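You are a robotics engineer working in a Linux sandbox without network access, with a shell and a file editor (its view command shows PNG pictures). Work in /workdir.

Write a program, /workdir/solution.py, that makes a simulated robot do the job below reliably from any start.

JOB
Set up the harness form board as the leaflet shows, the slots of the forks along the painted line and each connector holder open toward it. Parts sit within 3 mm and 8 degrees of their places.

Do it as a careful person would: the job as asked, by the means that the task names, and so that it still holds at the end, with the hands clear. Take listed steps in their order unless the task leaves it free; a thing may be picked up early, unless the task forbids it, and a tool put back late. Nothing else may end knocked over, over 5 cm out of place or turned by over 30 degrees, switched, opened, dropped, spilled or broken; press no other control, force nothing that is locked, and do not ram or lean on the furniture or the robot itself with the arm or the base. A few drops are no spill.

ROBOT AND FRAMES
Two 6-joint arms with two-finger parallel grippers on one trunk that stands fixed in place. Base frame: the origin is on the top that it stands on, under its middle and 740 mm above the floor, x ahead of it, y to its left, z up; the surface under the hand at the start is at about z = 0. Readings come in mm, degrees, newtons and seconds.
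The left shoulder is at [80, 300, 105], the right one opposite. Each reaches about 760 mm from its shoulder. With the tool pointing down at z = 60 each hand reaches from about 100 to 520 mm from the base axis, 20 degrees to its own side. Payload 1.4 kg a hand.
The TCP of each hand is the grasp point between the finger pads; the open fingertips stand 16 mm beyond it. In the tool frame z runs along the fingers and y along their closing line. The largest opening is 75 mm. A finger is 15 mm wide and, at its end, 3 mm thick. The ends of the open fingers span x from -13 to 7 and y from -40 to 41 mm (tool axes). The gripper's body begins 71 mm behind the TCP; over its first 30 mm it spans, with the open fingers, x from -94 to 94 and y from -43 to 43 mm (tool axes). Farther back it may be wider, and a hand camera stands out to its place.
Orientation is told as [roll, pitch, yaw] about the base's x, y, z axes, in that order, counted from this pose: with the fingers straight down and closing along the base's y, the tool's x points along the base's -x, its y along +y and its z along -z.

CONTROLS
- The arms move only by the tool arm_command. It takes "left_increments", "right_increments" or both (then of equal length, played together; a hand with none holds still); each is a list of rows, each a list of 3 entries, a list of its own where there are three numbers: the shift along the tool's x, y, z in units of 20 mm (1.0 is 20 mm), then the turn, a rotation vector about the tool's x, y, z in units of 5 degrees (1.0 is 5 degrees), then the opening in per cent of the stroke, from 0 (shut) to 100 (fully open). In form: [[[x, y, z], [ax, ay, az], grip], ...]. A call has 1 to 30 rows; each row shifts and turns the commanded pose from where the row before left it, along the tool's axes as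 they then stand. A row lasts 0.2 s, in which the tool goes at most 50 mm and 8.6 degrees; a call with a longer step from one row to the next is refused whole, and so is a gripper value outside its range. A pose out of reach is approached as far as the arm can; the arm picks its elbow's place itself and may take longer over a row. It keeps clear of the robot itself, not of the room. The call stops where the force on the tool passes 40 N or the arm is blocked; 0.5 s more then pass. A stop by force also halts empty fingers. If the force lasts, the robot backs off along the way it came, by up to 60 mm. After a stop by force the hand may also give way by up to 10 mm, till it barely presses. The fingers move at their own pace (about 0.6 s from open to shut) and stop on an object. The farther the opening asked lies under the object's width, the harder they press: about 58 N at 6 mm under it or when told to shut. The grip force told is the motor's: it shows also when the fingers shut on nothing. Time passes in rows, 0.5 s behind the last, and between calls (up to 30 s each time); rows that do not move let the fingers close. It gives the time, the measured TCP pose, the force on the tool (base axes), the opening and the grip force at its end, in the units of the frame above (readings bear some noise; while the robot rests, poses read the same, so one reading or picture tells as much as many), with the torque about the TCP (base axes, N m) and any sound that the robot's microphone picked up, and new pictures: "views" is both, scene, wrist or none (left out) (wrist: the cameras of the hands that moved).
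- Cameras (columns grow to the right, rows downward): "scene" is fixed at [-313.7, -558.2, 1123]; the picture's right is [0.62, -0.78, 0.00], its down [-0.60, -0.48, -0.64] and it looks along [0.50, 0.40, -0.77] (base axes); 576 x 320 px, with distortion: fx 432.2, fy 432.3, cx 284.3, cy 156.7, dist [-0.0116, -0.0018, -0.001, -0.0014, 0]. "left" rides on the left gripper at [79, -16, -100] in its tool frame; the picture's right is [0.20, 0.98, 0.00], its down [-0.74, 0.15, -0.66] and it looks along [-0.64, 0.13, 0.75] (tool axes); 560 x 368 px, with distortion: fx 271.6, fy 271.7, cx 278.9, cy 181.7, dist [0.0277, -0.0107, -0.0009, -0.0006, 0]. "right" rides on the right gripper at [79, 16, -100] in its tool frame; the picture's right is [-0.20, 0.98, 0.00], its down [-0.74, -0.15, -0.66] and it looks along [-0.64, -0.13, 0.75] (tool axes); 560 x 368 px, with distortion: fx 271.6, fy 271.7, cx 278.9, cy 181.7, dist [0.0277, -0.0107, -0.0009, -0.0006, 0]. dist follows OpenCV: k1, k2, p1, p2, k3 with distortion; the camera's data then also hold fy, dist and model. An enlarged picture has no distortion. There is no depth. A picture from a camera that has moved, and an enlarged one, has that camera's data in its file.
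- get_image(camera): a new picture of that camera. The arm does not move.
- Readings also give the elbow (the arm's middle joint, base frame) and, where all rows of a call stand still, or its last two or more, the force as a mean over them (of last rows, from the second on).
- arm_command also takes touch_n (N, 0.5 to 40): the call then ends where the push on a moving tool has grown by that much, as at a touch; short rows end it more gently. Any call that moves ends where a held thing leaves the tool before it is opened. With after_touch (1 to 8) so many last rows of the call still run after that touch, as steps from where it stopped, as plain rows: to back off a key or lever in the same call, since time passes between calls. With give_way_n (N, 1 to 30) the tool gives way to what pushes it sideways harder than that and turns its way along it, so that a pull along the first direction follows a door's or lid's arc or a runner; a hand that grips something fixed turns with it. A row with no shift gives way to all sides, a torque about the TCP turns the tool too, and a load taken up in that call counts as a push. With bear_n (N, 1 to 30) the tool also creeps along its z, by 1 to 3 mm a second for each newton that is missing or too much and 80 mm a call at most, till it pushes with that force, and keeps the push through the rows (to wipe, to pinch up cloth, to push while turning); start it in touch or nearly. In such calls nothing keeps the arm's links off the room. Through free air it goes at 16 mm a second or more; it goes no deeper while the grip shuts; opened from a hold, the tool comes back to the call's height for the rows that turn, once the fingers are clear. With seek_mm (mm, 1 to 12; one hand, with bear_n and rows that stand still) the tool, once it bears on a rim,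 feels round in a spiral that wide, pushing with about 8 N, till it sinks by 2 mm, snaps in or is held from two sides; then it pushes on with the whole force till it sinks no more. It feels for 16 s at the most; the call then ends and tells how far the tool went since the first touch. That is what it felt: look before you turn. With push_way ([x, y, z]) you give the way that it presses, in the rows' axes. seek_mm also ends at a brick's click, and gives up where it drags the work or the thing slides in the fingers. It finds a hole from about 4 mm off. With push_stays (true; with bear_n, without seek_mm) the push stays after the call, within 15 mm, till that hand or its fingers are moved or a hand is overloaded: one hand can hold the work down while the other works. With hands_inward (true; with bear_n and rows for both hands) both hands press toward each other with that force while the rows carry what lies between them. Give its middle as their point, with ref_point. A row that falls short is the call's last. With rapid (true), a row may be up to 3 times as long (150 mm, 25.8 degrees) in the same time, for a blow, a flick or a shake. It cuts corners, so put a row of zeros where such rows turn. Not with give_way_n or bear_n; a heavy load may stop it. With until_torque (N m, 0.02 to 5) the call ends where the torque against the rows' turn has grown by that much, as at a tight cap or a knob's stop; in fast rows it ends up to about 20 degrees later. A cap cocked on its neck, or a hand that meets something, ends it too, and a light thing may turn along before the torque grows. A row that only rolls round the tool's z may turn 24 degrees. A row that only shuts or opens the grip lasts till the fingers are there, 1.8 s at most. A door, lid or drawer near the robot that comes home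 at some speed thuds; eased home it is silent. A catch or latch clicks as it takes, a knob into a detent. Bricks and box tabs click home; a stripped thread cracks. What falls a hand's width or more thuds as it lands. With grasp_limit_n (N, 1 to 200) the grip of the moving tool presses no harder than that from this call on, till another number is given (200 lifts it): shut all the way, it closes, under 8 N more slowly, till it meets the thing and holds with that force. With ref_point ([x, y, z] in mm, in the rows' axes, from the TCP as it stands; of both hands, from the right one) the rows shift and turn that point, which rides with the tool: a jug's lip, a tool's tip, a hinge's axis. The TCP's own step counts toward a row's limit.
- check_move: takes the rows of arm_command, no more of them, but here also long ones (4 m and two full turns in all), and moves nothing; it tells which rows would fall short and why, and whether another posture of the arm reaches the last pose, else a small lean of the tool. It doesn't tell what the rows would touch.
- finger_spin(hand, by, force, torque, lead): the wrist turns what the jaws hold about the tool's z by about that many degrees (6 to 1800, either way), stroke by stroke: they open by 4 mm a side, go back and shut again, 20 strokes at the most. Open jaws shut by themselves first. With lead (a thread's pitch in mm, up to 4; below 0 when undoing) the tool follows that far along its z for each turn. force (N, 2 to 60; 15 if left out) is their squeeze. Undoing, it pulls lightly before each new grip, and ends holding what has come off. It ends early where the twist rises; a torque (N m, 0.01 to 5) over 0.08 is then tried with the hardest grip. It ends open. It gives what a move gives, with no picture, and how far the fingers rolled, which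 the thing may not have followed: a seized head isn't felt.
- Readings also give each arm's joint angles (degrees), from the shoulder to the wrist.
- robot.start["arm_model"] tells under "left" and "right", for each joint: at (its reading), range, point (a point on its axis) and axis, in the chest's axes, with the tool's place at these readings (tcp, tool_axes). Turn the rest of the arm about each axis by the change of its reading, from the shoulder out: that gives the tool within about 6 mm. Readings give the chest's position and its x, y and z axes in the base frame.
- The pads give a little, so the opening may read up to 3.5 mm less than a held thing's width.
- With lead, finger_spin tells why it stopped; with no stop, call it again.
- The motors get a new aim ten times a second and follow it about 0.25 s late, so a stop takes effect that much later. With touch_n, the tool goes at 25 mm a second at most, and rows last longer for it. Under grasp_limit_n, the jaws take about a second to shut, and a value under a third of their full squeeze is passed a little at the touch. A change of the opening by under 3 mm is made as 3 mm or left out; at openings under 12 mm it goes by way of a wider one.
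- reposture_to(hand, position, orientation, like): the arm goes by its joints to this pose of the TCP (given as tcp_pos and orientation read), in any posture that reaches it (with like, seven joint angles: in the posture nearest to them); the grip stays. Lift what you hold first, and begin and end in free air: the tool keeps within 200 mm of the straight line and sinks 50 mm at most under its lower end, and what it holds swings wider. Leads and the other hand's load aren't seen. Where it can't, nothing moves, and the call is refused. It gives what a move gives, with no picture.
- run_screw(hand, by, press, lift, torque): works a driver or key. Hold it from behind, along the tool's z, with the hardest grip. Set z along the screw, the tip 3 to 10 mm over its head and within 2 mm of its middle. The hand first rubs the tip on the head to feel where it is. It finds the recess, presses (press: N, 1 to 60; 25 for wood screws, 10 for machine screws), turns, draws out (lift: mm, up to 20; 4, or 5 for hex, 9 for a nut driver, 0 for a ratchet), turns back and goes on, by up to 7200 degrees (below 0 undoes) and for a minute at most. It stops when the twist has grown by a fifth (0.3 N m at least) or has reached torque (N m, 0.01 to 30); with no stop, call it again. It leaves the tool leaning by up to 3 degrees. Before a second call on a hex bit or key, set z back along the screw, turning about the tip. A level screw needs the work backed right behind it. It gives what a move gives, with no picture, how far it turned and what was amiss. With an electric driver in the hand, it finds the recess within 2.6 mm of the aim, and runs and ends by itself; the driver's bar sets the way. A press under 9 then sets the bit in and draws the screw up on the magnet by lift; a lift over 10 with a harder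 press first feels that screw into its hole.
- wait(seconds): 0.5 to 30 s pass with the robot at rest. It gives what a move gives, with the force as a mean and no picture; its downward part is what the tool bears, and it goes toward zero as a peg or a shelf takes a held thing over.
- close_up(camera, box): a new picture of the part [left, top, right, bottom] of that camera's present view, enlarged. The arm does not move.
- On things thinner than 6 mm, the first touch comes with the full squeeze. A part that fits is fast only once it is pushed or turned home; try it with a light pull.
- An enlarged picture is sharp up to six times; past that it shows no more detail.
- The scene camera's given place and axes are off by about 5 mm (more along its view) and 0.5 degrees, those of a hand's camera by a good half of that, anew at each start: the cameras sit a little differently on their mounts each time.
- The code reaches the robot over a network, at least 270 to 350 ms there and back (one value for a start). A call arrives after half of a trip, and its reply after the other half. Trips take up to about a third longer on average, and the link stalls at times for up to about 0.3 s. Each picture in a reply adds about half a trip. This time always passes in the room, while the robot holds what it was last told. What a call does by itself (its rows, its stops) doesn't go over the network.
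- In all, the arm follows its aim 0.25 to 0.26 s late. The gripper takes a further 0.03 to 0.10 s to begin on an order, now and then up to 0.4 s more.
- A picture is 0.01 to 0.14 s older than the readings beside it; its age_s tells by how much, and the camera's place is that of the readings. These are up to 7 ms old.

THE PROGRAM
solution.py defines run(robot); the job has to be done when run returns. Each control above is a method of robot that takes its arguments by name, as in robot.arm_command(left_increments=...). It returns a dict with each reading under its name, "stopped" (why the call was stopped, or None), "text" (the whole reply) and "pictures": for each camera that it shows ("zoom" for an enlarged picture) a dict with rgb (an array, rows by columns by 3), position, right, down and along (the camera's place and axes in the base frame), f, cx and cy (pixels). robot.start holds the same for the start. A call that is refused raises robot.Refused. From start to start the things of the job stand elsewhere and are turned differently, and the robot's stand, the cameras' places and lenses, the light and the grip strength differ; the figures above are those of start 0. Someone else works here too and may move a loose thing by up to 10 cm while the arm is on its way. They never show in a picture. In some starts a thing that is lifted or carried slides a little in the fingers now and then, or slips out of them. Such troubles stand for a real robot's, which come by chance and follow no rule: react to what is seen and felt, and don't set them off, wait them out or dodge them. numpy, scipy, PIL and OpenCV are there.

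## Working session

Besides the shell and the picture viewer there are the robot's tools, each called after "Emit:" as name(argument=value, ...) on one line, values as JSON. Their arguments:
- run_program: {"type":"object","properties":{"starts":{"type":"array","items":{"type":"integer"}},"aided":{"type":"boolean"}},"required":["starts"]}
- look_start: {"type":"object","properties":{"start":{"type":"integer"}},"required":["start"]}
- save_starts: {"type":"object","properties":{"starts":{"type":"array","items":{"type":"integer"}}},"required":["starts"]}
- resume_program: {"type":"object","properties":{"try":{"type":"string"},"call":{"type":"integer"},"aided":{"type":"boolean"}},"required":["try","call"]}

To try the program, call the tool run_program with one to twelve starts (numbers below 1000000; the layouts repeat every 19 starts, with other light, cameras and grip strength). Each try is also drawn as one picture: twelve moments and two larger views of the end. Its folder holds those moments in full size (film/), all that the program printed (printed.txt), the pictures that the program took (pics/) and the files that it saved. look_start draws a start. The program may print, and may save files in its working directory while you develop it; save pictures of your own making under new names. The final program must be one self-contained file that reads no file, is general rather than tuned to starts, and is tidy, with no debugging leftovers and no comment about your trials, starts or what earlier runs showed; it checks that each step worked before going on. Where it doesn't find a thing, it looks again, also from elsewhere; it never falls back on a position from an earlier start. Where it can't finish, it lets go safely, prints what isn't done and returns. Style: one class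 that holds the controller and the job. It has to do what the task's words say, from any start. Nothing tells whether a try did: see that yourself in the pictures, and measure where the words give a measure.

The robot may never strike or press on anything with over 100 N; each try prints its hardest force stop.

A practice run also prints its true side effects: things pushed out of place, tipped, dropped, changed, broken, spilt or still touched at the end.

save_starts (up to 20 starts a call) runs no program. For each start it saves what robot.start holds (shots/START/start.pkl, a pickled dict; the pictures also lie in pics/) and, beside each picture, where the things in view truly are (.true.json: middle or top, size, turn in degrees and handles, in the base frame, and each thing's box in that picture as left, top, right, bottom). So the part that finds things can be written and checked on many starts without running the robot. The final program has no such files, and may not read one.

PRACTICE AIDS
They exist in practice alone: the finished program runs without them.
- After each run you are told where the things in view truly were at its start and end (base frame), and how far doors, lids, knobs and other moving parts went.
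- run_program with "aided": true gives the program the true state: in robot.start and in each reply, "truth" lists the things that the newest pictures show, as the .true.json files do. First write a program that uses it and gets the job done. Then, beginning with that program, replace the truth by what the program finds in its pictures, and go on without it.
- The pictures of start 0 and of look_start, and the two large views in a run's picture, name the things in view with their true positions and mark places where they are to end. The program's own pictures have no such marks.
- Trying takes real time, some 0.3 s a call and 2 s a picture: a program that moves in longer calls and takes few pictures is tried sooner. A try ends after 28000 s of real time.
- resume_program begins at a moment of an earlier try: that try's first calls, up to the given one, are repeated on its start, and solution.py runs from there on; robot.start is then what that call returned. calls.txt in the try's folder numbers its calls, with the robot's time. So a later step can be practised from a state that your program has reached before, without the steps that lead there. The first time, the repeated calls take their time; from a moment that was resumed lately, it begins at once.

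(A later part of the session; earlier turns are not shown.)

View /workdir/tmp/sc0.png

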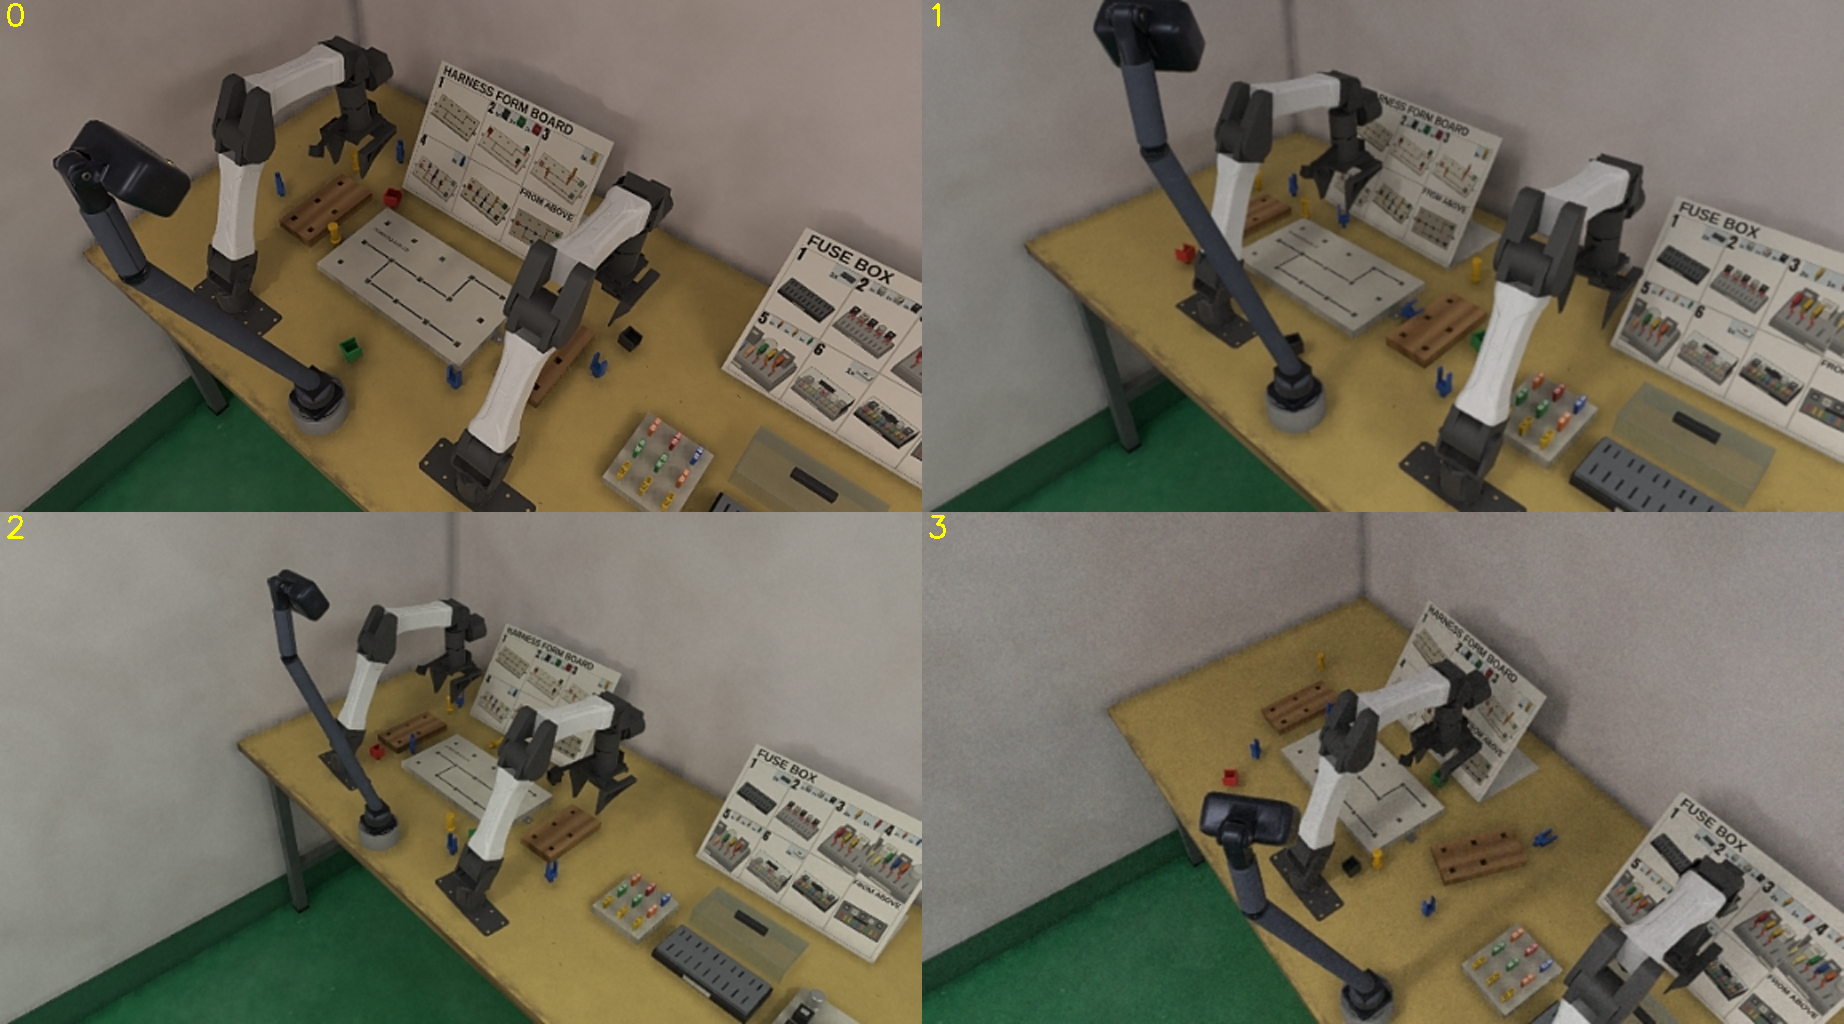

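View /workdir/tmp/sc1.png

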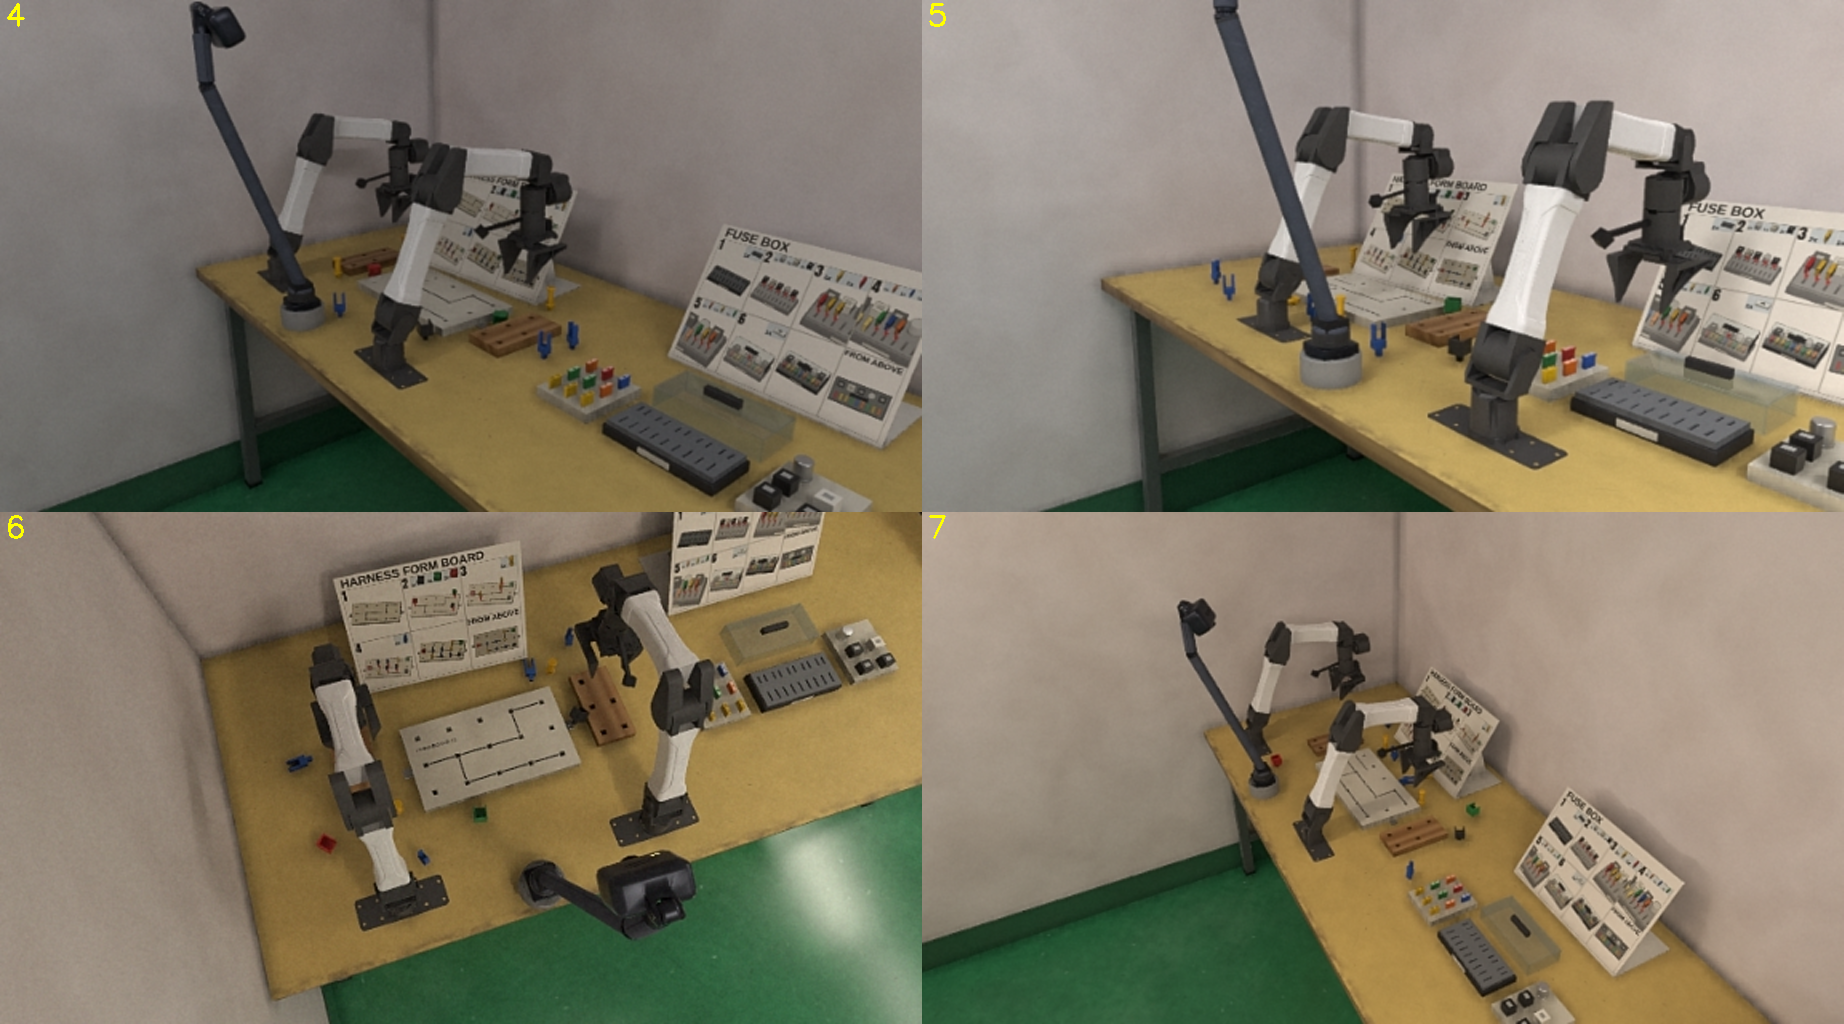

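View /workdir/tmp/sc2.png

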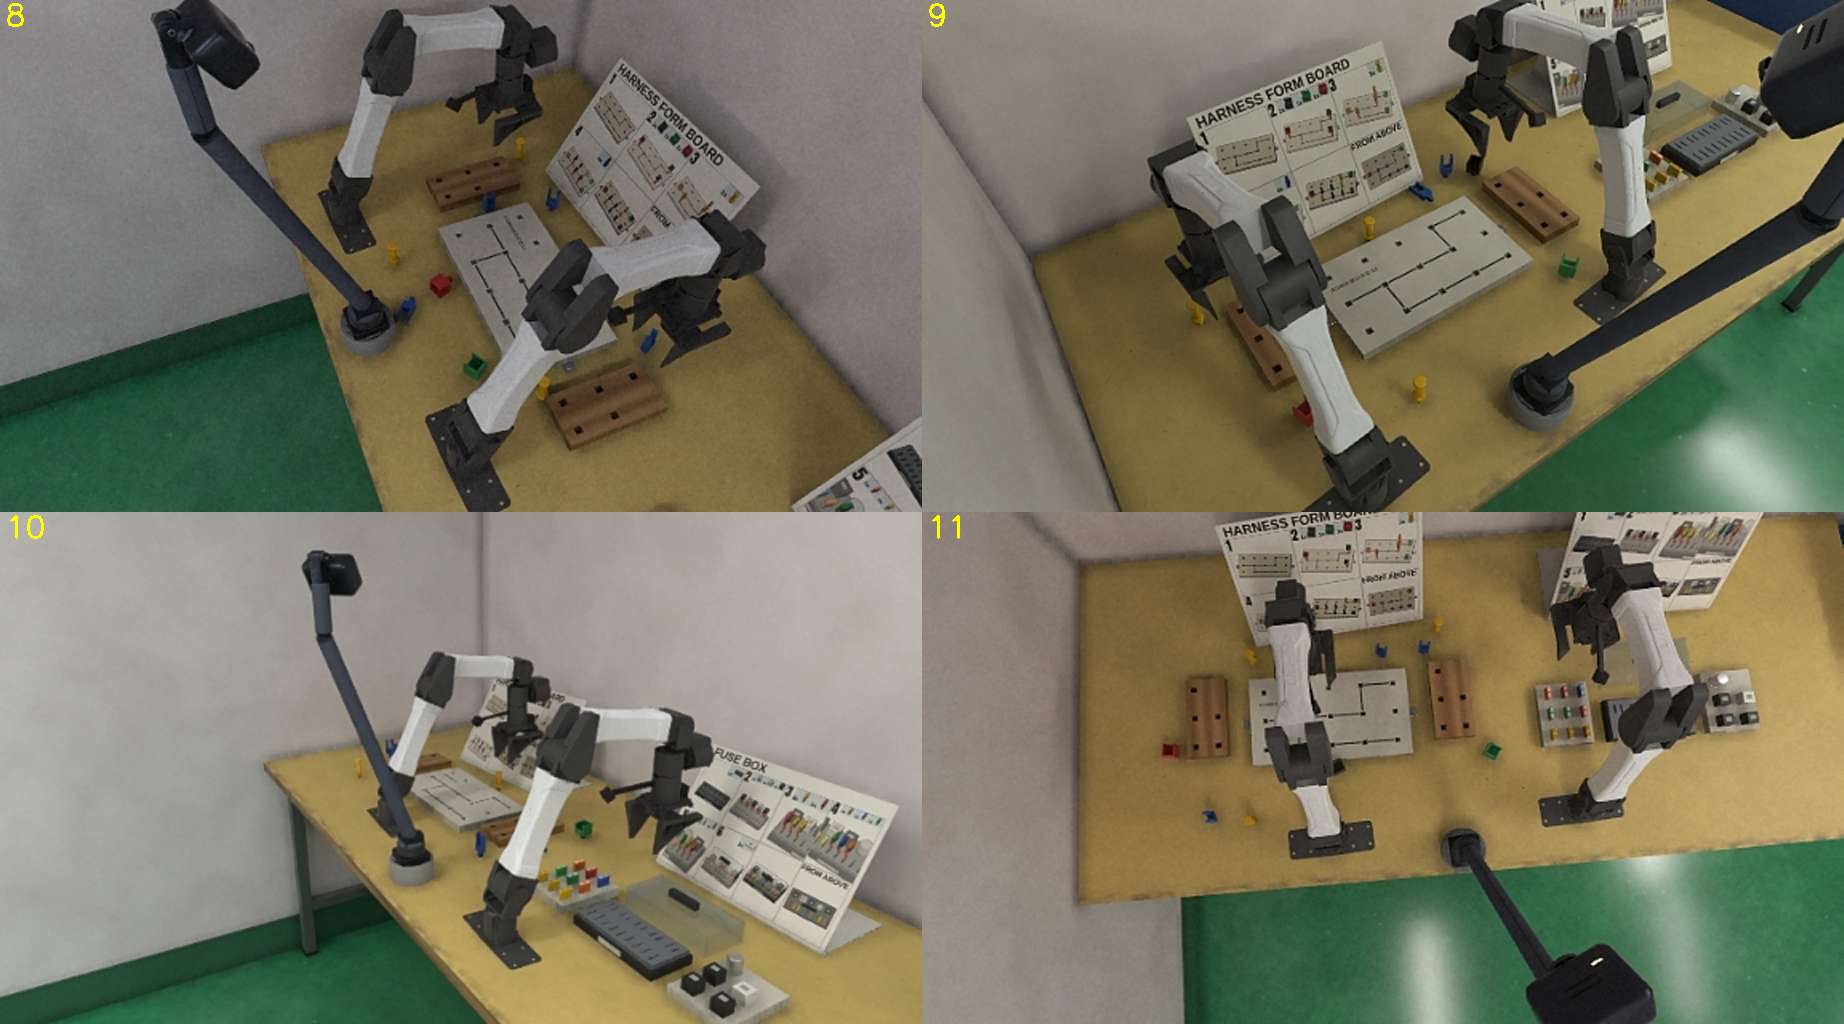

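View /workdir/tmp/sc3.png

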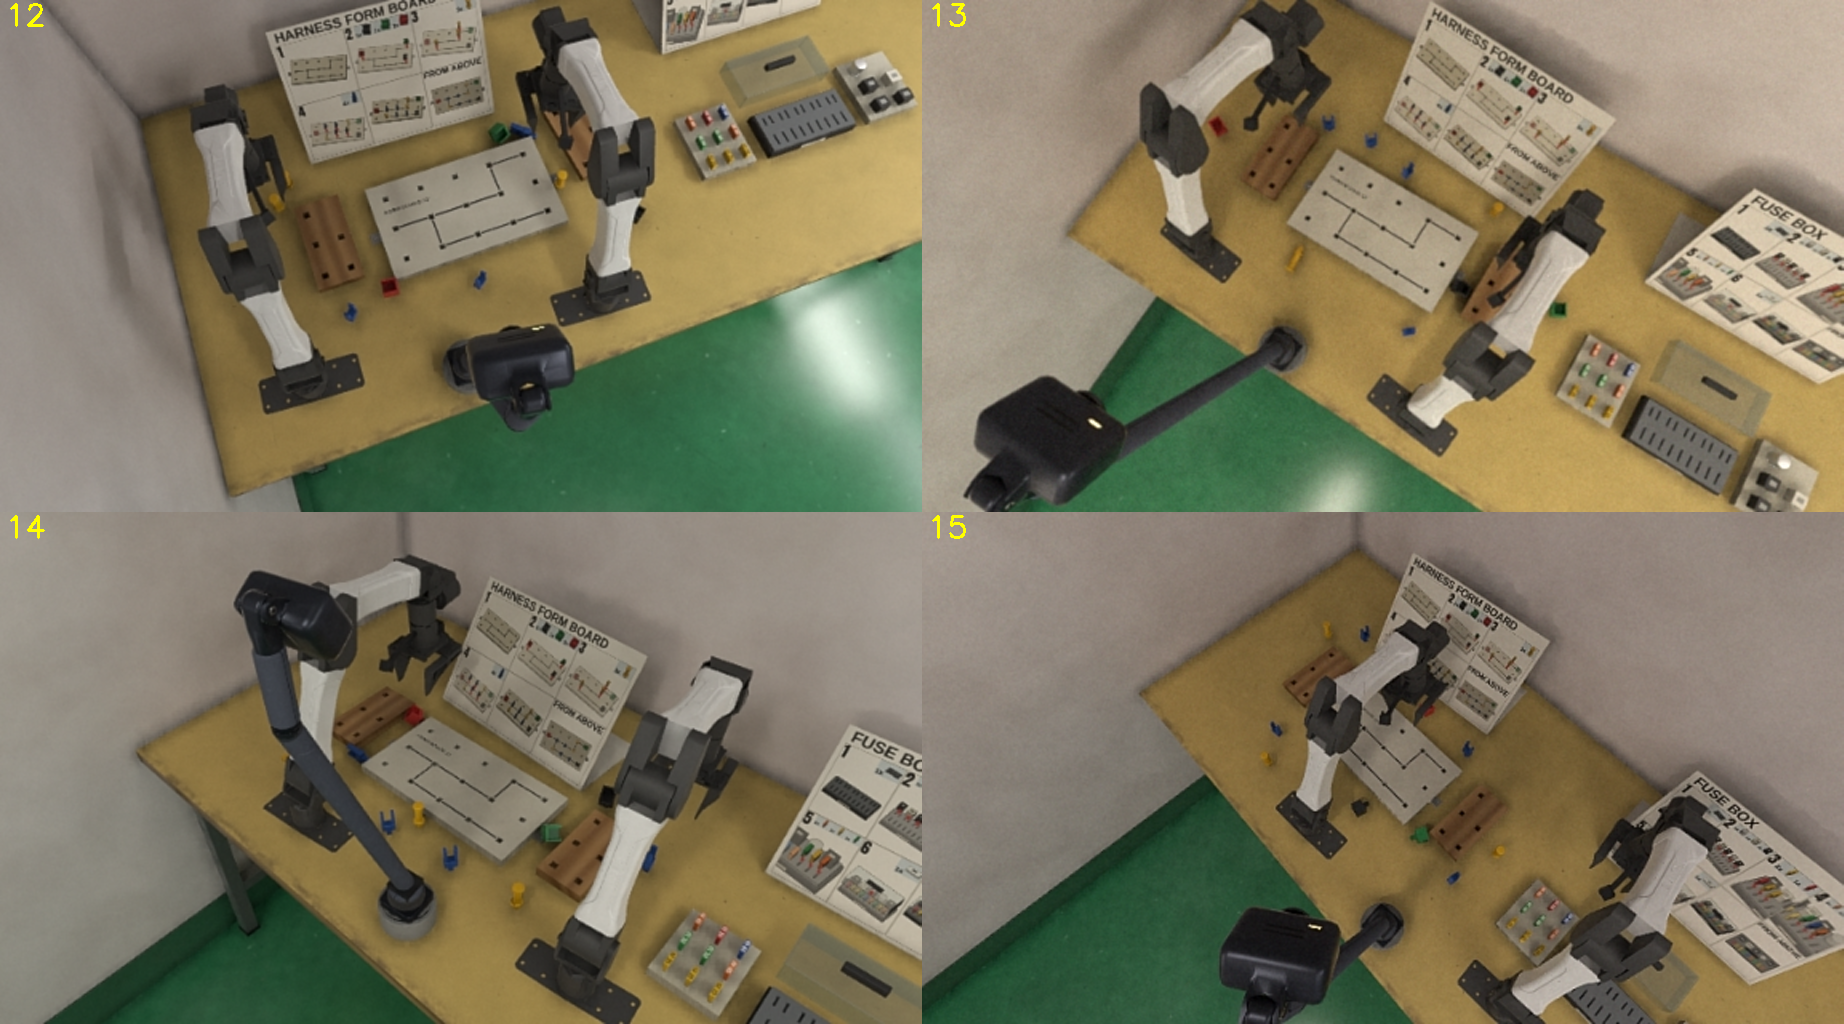

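View /workdir/tmp/sc4.png

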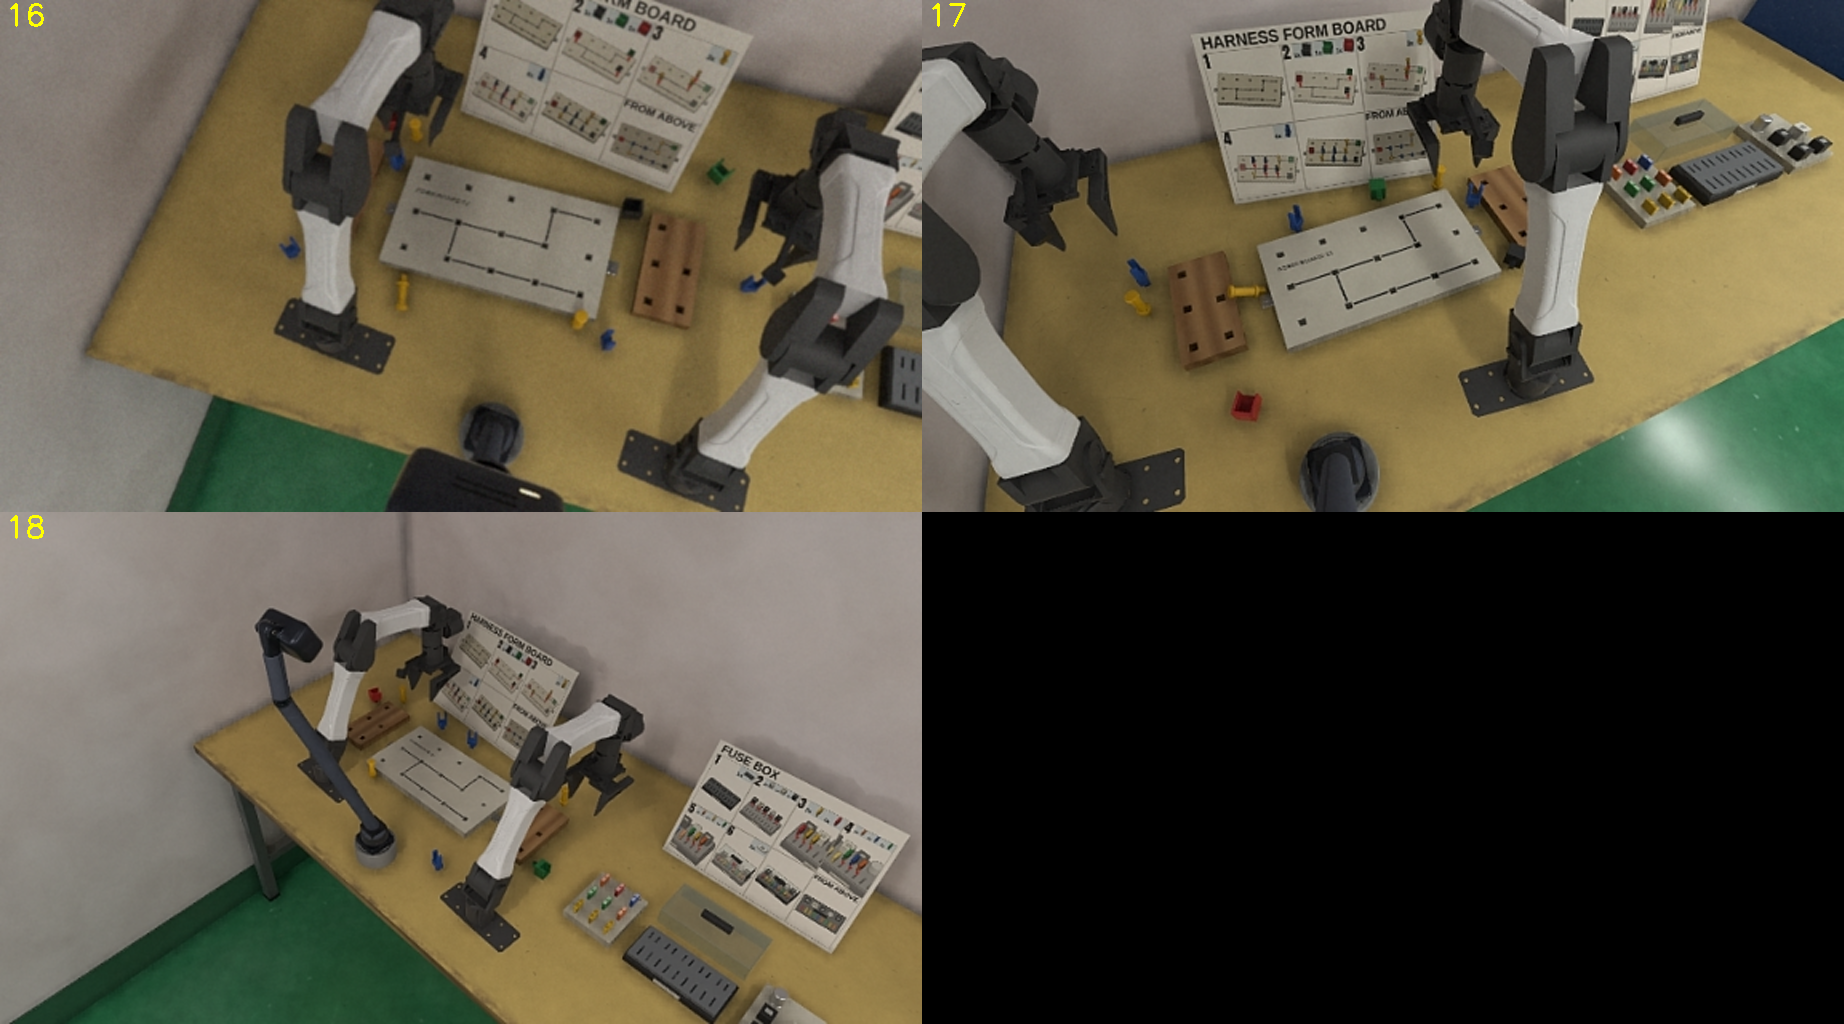

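```bash
cd /workdir; cat > solution.py <<'EOF'
import numpy as np, pickle
def run(robot):
    t=robot.start.get('truth')
    print(t)
    r=robot.close_up(camera='scene', box=[165,0,325,130])
    print({k:v for k,v in r['pictures']['zoom'].items() if k!='rgb'}, r['pictures']['zoom']['rgb'].shape)
    print(r['text'])
    for b in ([170,35,230,80],[220,20,280,70],[265,15,325,65],[180,75,240,125],[225,70,285,115],[265,65,325,110],[200,110,370,225],[120,150,220,230]):
        r=robot.close_up(camera='scene', box=b)
        print(b,r['pictures']['zoom']['rgb'].shape, r['time'] if 'time' in r else None)
EOF
```

```text
(no output)
```

Emit:
run_program(starts=[17], aided=true)

```text
start 17: the program ran to its end; ended at 5 s after 9 calls; force stops 0; side effects: none; picture: runs/003_start17/film.png
truly, at the start (base frame, mm): routing fork middle [381.0, 259.0, 31.0], turned -76.0 degrees; routing fork middle [431.0, -11.0, 31.0], turned 54.0 degrees; routing fork middle [402.0, -351.0, 31.0], turned -21.0 degrees; corner post middle [322.0, 257.0, 31.0], turned 78.0 degrees; corner post middle [310.0, 91.0, 19.0], turned -173.0 degrees; corner post middle [463.0, -301.0, 31.0], turned 47.0 degrees; red connector holder middle [118.0, 106.0, 22.0], turned -21.0 degrees; green connector holder middle [475.0, -180.0, 16.0], turned -6.0 degrees; black connector holder middle [257.0, -371.0, 15.0], turned 48.0 degrees; peg block middle [373.0, -426.0, 11.0], turned -83.0 degrees; peg block middle [304.0, 160.0, 11.0], turned -83.0 degrees; form board leaflet middle [613.0, -115.0, 133.0], turned -92.0 degrees; orange fuse middle [390.0, -656.0, 25.0], turned -83.0 degrees; green fuse middle [340.0, -661.0, 25.0], turned -83.0 degrees; yellow fuse middle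 [290.0, -667.0, 25.0], turned -83.0 degrees; red fuse middle [394.0, -695.0, 25.0], turned -83.0 degrees
truly, at the end (base frame, mm): routing fork middle [381.0, 259.0, 31.0], turned -76.0 degrees; routing fork middle [431.0, -11.0, 31.0], turned 54.0 degrees; routing fork middle [402.0, -351.0, 31.0], turned -21.0 degrees; corner post middle [322.0, 257.0, 31.0], turned 78.0 degrees; corner post middle [310.0, 91.0, 19.0], turned -173.0 degrees; corner post middle [463.0, -301.0, 31.0], turned 47.0 degrees; red connector holder middle [118.0, 106.0, 22.0], turned -21.0 degrees; green connector holder middle [475.0, -180.0, 16.0], turned -6.0 degrees; black connector holder middle [257.0, -371.0, 15.0], turned 48.0 degrees; peg block middle [373.0, -426.0, 11.0], turned -83.0 degrees; peg block middle [304.0, 160.0, 11.0], turned -83.0 degrees; form board leaflet middle [613.0, -115.0, 133.0], turned -92.0 degrees; orange fuse middle [390.0, -656.0, 25.0], turned -83.0 degrees; green fuse middle [340.0, -661.0, 25.0], turned -83.0 degrees; yellow fuse middle [290.0, -667.0, 25.0], turned -83.0 degrees; red fuse middle [394.0, -695.0, 25.0], turned -83.0 degrees
: [16.0, 26.0, 61.0], 'yaw': -21.0, 'tilt': 0, 'foot_top_z': [0.0, 61.0]}, {'name': 'corner post', 'centre': [322.0, 257.0, 31.0], 'size': [22.0, 22.0, 61.0], 'yaw': 78.0, 'tilt': 0, 'foot_top_z': [0.0, 61.0]}, {'name': 'corner post', 'centre': [310.0, 91.0, 19.0], 'size': [22.0, 22.0, 61.0], 'yaw': -173.0, 'tilt': 60, 'foot_top_z': [-6.0, 44.0]}, {'name': 'corner post', 'centre': [463.0, -301.0, 31.0], 'size': [22.0, 22.0, 61.0], 'yaw': 47.0, 'tilt': 0, 'foot_top_z': [0.0, 61.0]}, {'name': 'red connector holder', 'centre': [118.0, 106.0, 22.0], 'size': [32.0, 30.0, 43.0], 'yaw': -21.0, 'tilt': 0, 'foot_top_z':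 [0.0, 43.0]}, {'name': 'green connector holder', 'centre': [475.0, -180.0, 16.0], 'size': [32.0, 30.0, 43.0], 'yaw': -6.0, 'tilt': 90, 'foot_top_z': [0.0, 32.0]}, {'name': 'black connector holder', 'centre': [257.0, -371.0, 15.0], 'size': [32.0, 30.0, 43.0], 'yaw': 48.0, 'tilt': 90, 'foot_top_z': [0.0, 30.0]}, {'name': 'peg block', 'centre': [373.0, -426.0, 11.0], 'size': [96.0, 190.0, 22.0], 'yaw': -83.0, 'tilt': 0, 'foot_top_z': [0.0, 22.0]}, {'name': 'peg block', 'centre': [304.0, 160.0, 11.0], 'size': [96.0, 190.0, 22.0], 'yaw': -83.0, 'tilt': 0, 'foot_top_z': [0.0, 22.0]}, {'name': 'form board leaflet', 'centre': [613.0, -115.0, 133.0], 'size': [420.0, 193.0, 265.0], 'yaw': -92.0, 'tilt': 0, 'foot_top_z': [0.0, 265.0]}, {'name': 'orange fuse', 'centre': [390.0, -656.0, 25.0], 'size': [9.0, 29.0, 34.0], 'yaw': -83.0, 'tilt': 0, 'foot_top_z': [8.0, 42.0]}, {'name': 'green fuse', 'centre': [340.0, -661.0, 25.0], 'size': [9.0, 29.0, 34.0], 'yaw': -83.0, 'tilt': 0, 'foot_top_z': [8.0, 42.0]}, {'name': 'yellow fuse', 'centre': [290.0, -667.0, 25.0], 'size': [9.0, 29.0, 34.0], 'yaw': -83.0, 'tilt': 0, 'foot_top_z': [8.0, 42.0]}, {'name': 'red fuse', 'centre': [394.0, -695.0, 25.0], 'size': [9.0, 29.0, 34.0], 'yaw': -83.0, 'tilt': 0, 'foot_top_z': [8.0, 42.0]}]
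{'position': array([-87.9, -19.4, 632.3]), 'right': array([-0.2594, -0.9658,  0.    ]), 'down': array([-0.7861,  0.2111, -0.5809]), 'along': array([ 0.561 , -0.1507, -0.814 ]), 'f': 647.3, 'cx': 384.3, 'cy': 385.3, 'age_s': 0.033} (320, 576, 3)
2.45 times; it has an f, cx and cy of its own
[170, 35, 230, 80] (320, 576, 3) None
[220, 20, 280, 70] (320, 576, 3) None
[265, 15, 325, 65] (320, 576, 3) None
[180, 75, 240, 125] (320, 576, 3) None
[225, 70, 285, 115] (320, 576, 3) None
[265, 65, 325, 110] (320, 576, 3) None
[200, 110, 370, 225] (320, 576, 3) None
[120, 150, 220, 230] (320, 576, 3) None
```

```bash
cd /workdir; ls -R runs/003_start17 | head -50; cat runs/003_start17/calls.txt; python3 -c "
import cv2,glob,numpy as np
fs=sorted(glob.glob('runs/003_start17/pics/*zoom*.png'))
ims=[cv2.imread(f) for f in fs]
m=np.vstack([np.hstack(ims[0:3]),np.hstack(ims[3:6]),np.hstack(ims[6:9])])
cv2.imwrite('tmp/m.png',m)
"
```

```text
runs/003_start17:
calls.txt
film
film.png
pics
printed.txt
solution.py

runs/003_start17/film:
00_0s.png
01_0s.png
02_0s.png
03_0s.png
04_0s.png
05_0s.png
06_5s.png
07_5s.png
08_5s.png
09_5s.png
10_5s.png
11_5s.png

runs/003_start17/pics:
000_left.json
000_left.png
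000_right.json
000_right.png
000_scene.json
000_scene.png
001_zoom.json
001_zoom.png
002_zoom.json
002_zoom.png
003_zoom.json
003_zoom.png
004_zoom.json
004_zoom.png
005_zoom.json
005_zoom.png
006_zoom.json
006_zoom.png
007_zoom.json
007_zoom.png
008_zoom.json
008_zoom.png
009_zoom.json
009_zoom.png
1 0.2 s close_up
2 0.8 s close_up
3 1.3 s close_up
4 1.8 s close_up
5 2.3 s close_up
6 2.9 s close_up
7 3.4 s close_up
8 4.0 s close_up
9 4.5 s close_up
```

View /workdir/tmp/m.png

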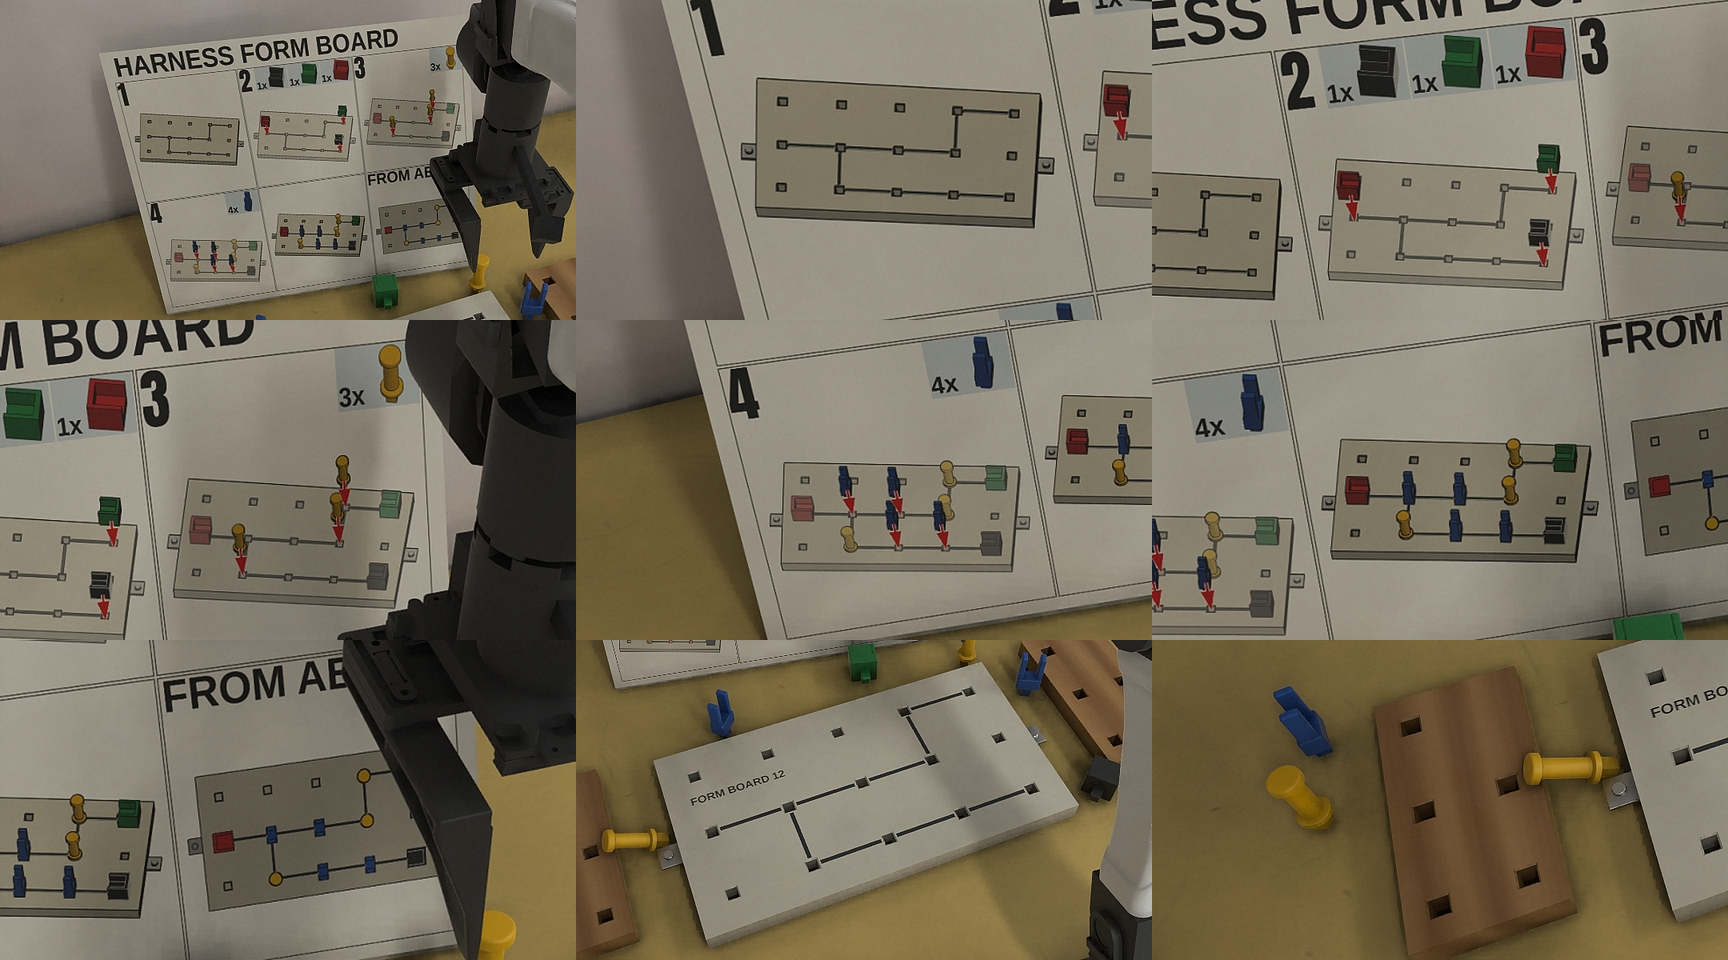

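View /workdir/runs/003_start17/film.png

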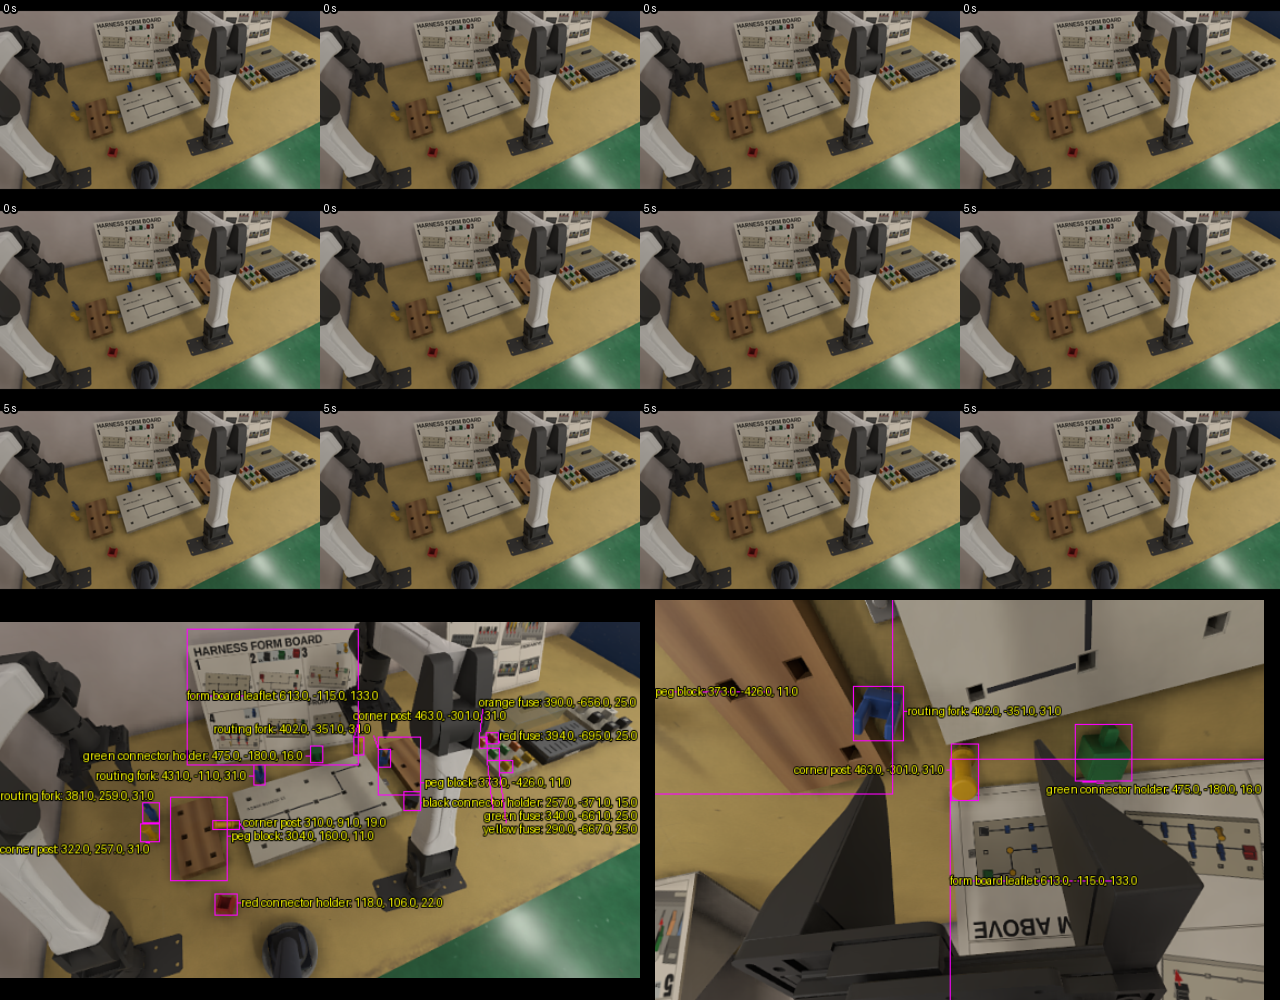

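```bash
cd /workdir; cat > lib.py <<'EOF'
import numpy as np, pickle, cv2, os
from scipy.spatial.transform import Rotation as Rot
R0=np.diag([-1.,1,-1])
def rpy(o): return Rot.from_euler('xyz',o,degrees=True).as_matrix()@R0
def to_rpy(R): return Rot.from_matrix(R@R0).as_euler('xyz',degrees=True)
def pose(p,R):
    T=np.eye(4);T[:3,:3]=R;T[:3,3]=p;return T
def rv(v): return Rot.from_rotvec(np.radians(v)).as_matrix()
def vr(R): return np.degrees(Rot.from_matrix(R).as_rotvec())
def inv(T): return pose(-T[:3,:3].T@T[:3,3],T[:3,:3].T)
def rd(r,h): return pose(r[h+'_tcp_pos'],rpy(r[h+'_orientation']))
def campose(p):
    R=np.array([p['right'],p['down'],p['along']]).T
    u,s,vt=np.linalg.svd(R); return pose(p['position'],u@vt)
def rows_between(A,B,grip,mm=30,deg=6,n=None):
    w=vr(A[:3,:3].T@B[:3,:3]); d=B[:3,3]-A[:3,3]
    n=n or max(1,int(np.ceil(max(np.linalg.norm(d)/mm,np.linalg.norm(w)/deg))))
    rows=[];R=A[:3,:3]
    for i in range(n):
        rows.append([(R.T@d/n/20).tolist(),(w/n/5).tolist(),grip]); R=R@rv(w/n)
    return rows
class Rec:
    def __init__(s,robot):
        s.robot=robot; s.log=[('start',{},robot.start)]; s.r=robot.start
        s.cmd={h:rd(s.r,h) for h in('left','right')}; s.grip={'left':100,'right':100}
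    def call(s,name,**k):
        r=getattr(s.robot,name)(**k); s.log.append((name,k,dict(r),{h:s.cmd[h].copy() for h in s.cmd}))
        if 'left_tcp_pos' in r: s.r=r
        return r
    def move(s,h,T,mm=30,deg=6,hold=0,n=None,**k):
        rows=rows_between(s.cmd[h],T,s.grip[h],mm,deg,n)+[[[0,0,0],[0,0,0],s.grip[h]]]*hold; s.cmd[h]=T.copy()
        while len(rows)>30: s.call('arm_command',**{h+'_increments':rows[:30]}); rows=rows[30:]
        r=s.call('arm_command',**{h+'_increments':rows},**k)
        M=rd(r,h)
        print(h,'t',r['time'],'cmd',T[:3,3].round(1),to_rpy(T[:3,:3]).round(1),'err',(M[:3,3]-T[:3,3]).round(1),vr(M[:3,:3]@T[:3,:3].T).round(1),'F',r[h+'_wrist_force'],'op',r[h+'_opening'],r['stopped'] or '')
        return r
    def save(s,name='log.pkl'): pickle.dump(s.log,open(name,'wb'))
def fk(m,q):
    T=np.eye(4)
    for a,p,q0,qi in zip(m['axis'],m['point'],m['at'],q):
        a=np.array(a,float)
        if not a.any(): continue
        R=rv(a/np.linalg.norm(a)*(qi-q0)); T=T@pose(np.array(p)-R@p,R)
    T=T@pose(m['tcp'],np.array(m['tool_axes']).T); T[2,3]+=105; return T
EOF
cat > solution.py <<'EOF'
import sys,os; sys.path.insert(0,'/workdir')
from lib import *
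def run(robot):
    print(os.getcwd())
    c=Rec(robot); h='left'
    for p,o in [([330,200,180],[0,0,-20]),([330,100,180],[0,0,-30]),([300,40,180],[0,0,-40]),([300,40,120],[0,0,-40]),([300,100,120],[0,0,0]),([300,100,120],[0,0,-90]),([300,100,160],[0,-25,-40]),([300,100,200],[0,15,-40])]:
        r=c.move(h,pose(p,rpy(o)),views='wrist')
    print(r['text'])
    c.move(h,pose([300,100,120],rpy([0,0,-40])))
    for i in range(3): c.move(h,c.cmd[h])
    for d in [(1,0,0)]*5+[(-1,0,0)]*5+[(0,1,0)]*5+[(0,-1,0)]*5+[(0,0,1)]*4+[(0,0,-1)]*4:
        T=c.cmd[h].copy(); T[:3,3]+=d; c.move(h,T,views='wrist' if np.random.rand()<0 else 'none')
    c.save()
EOF
```

```text
(no output)
```

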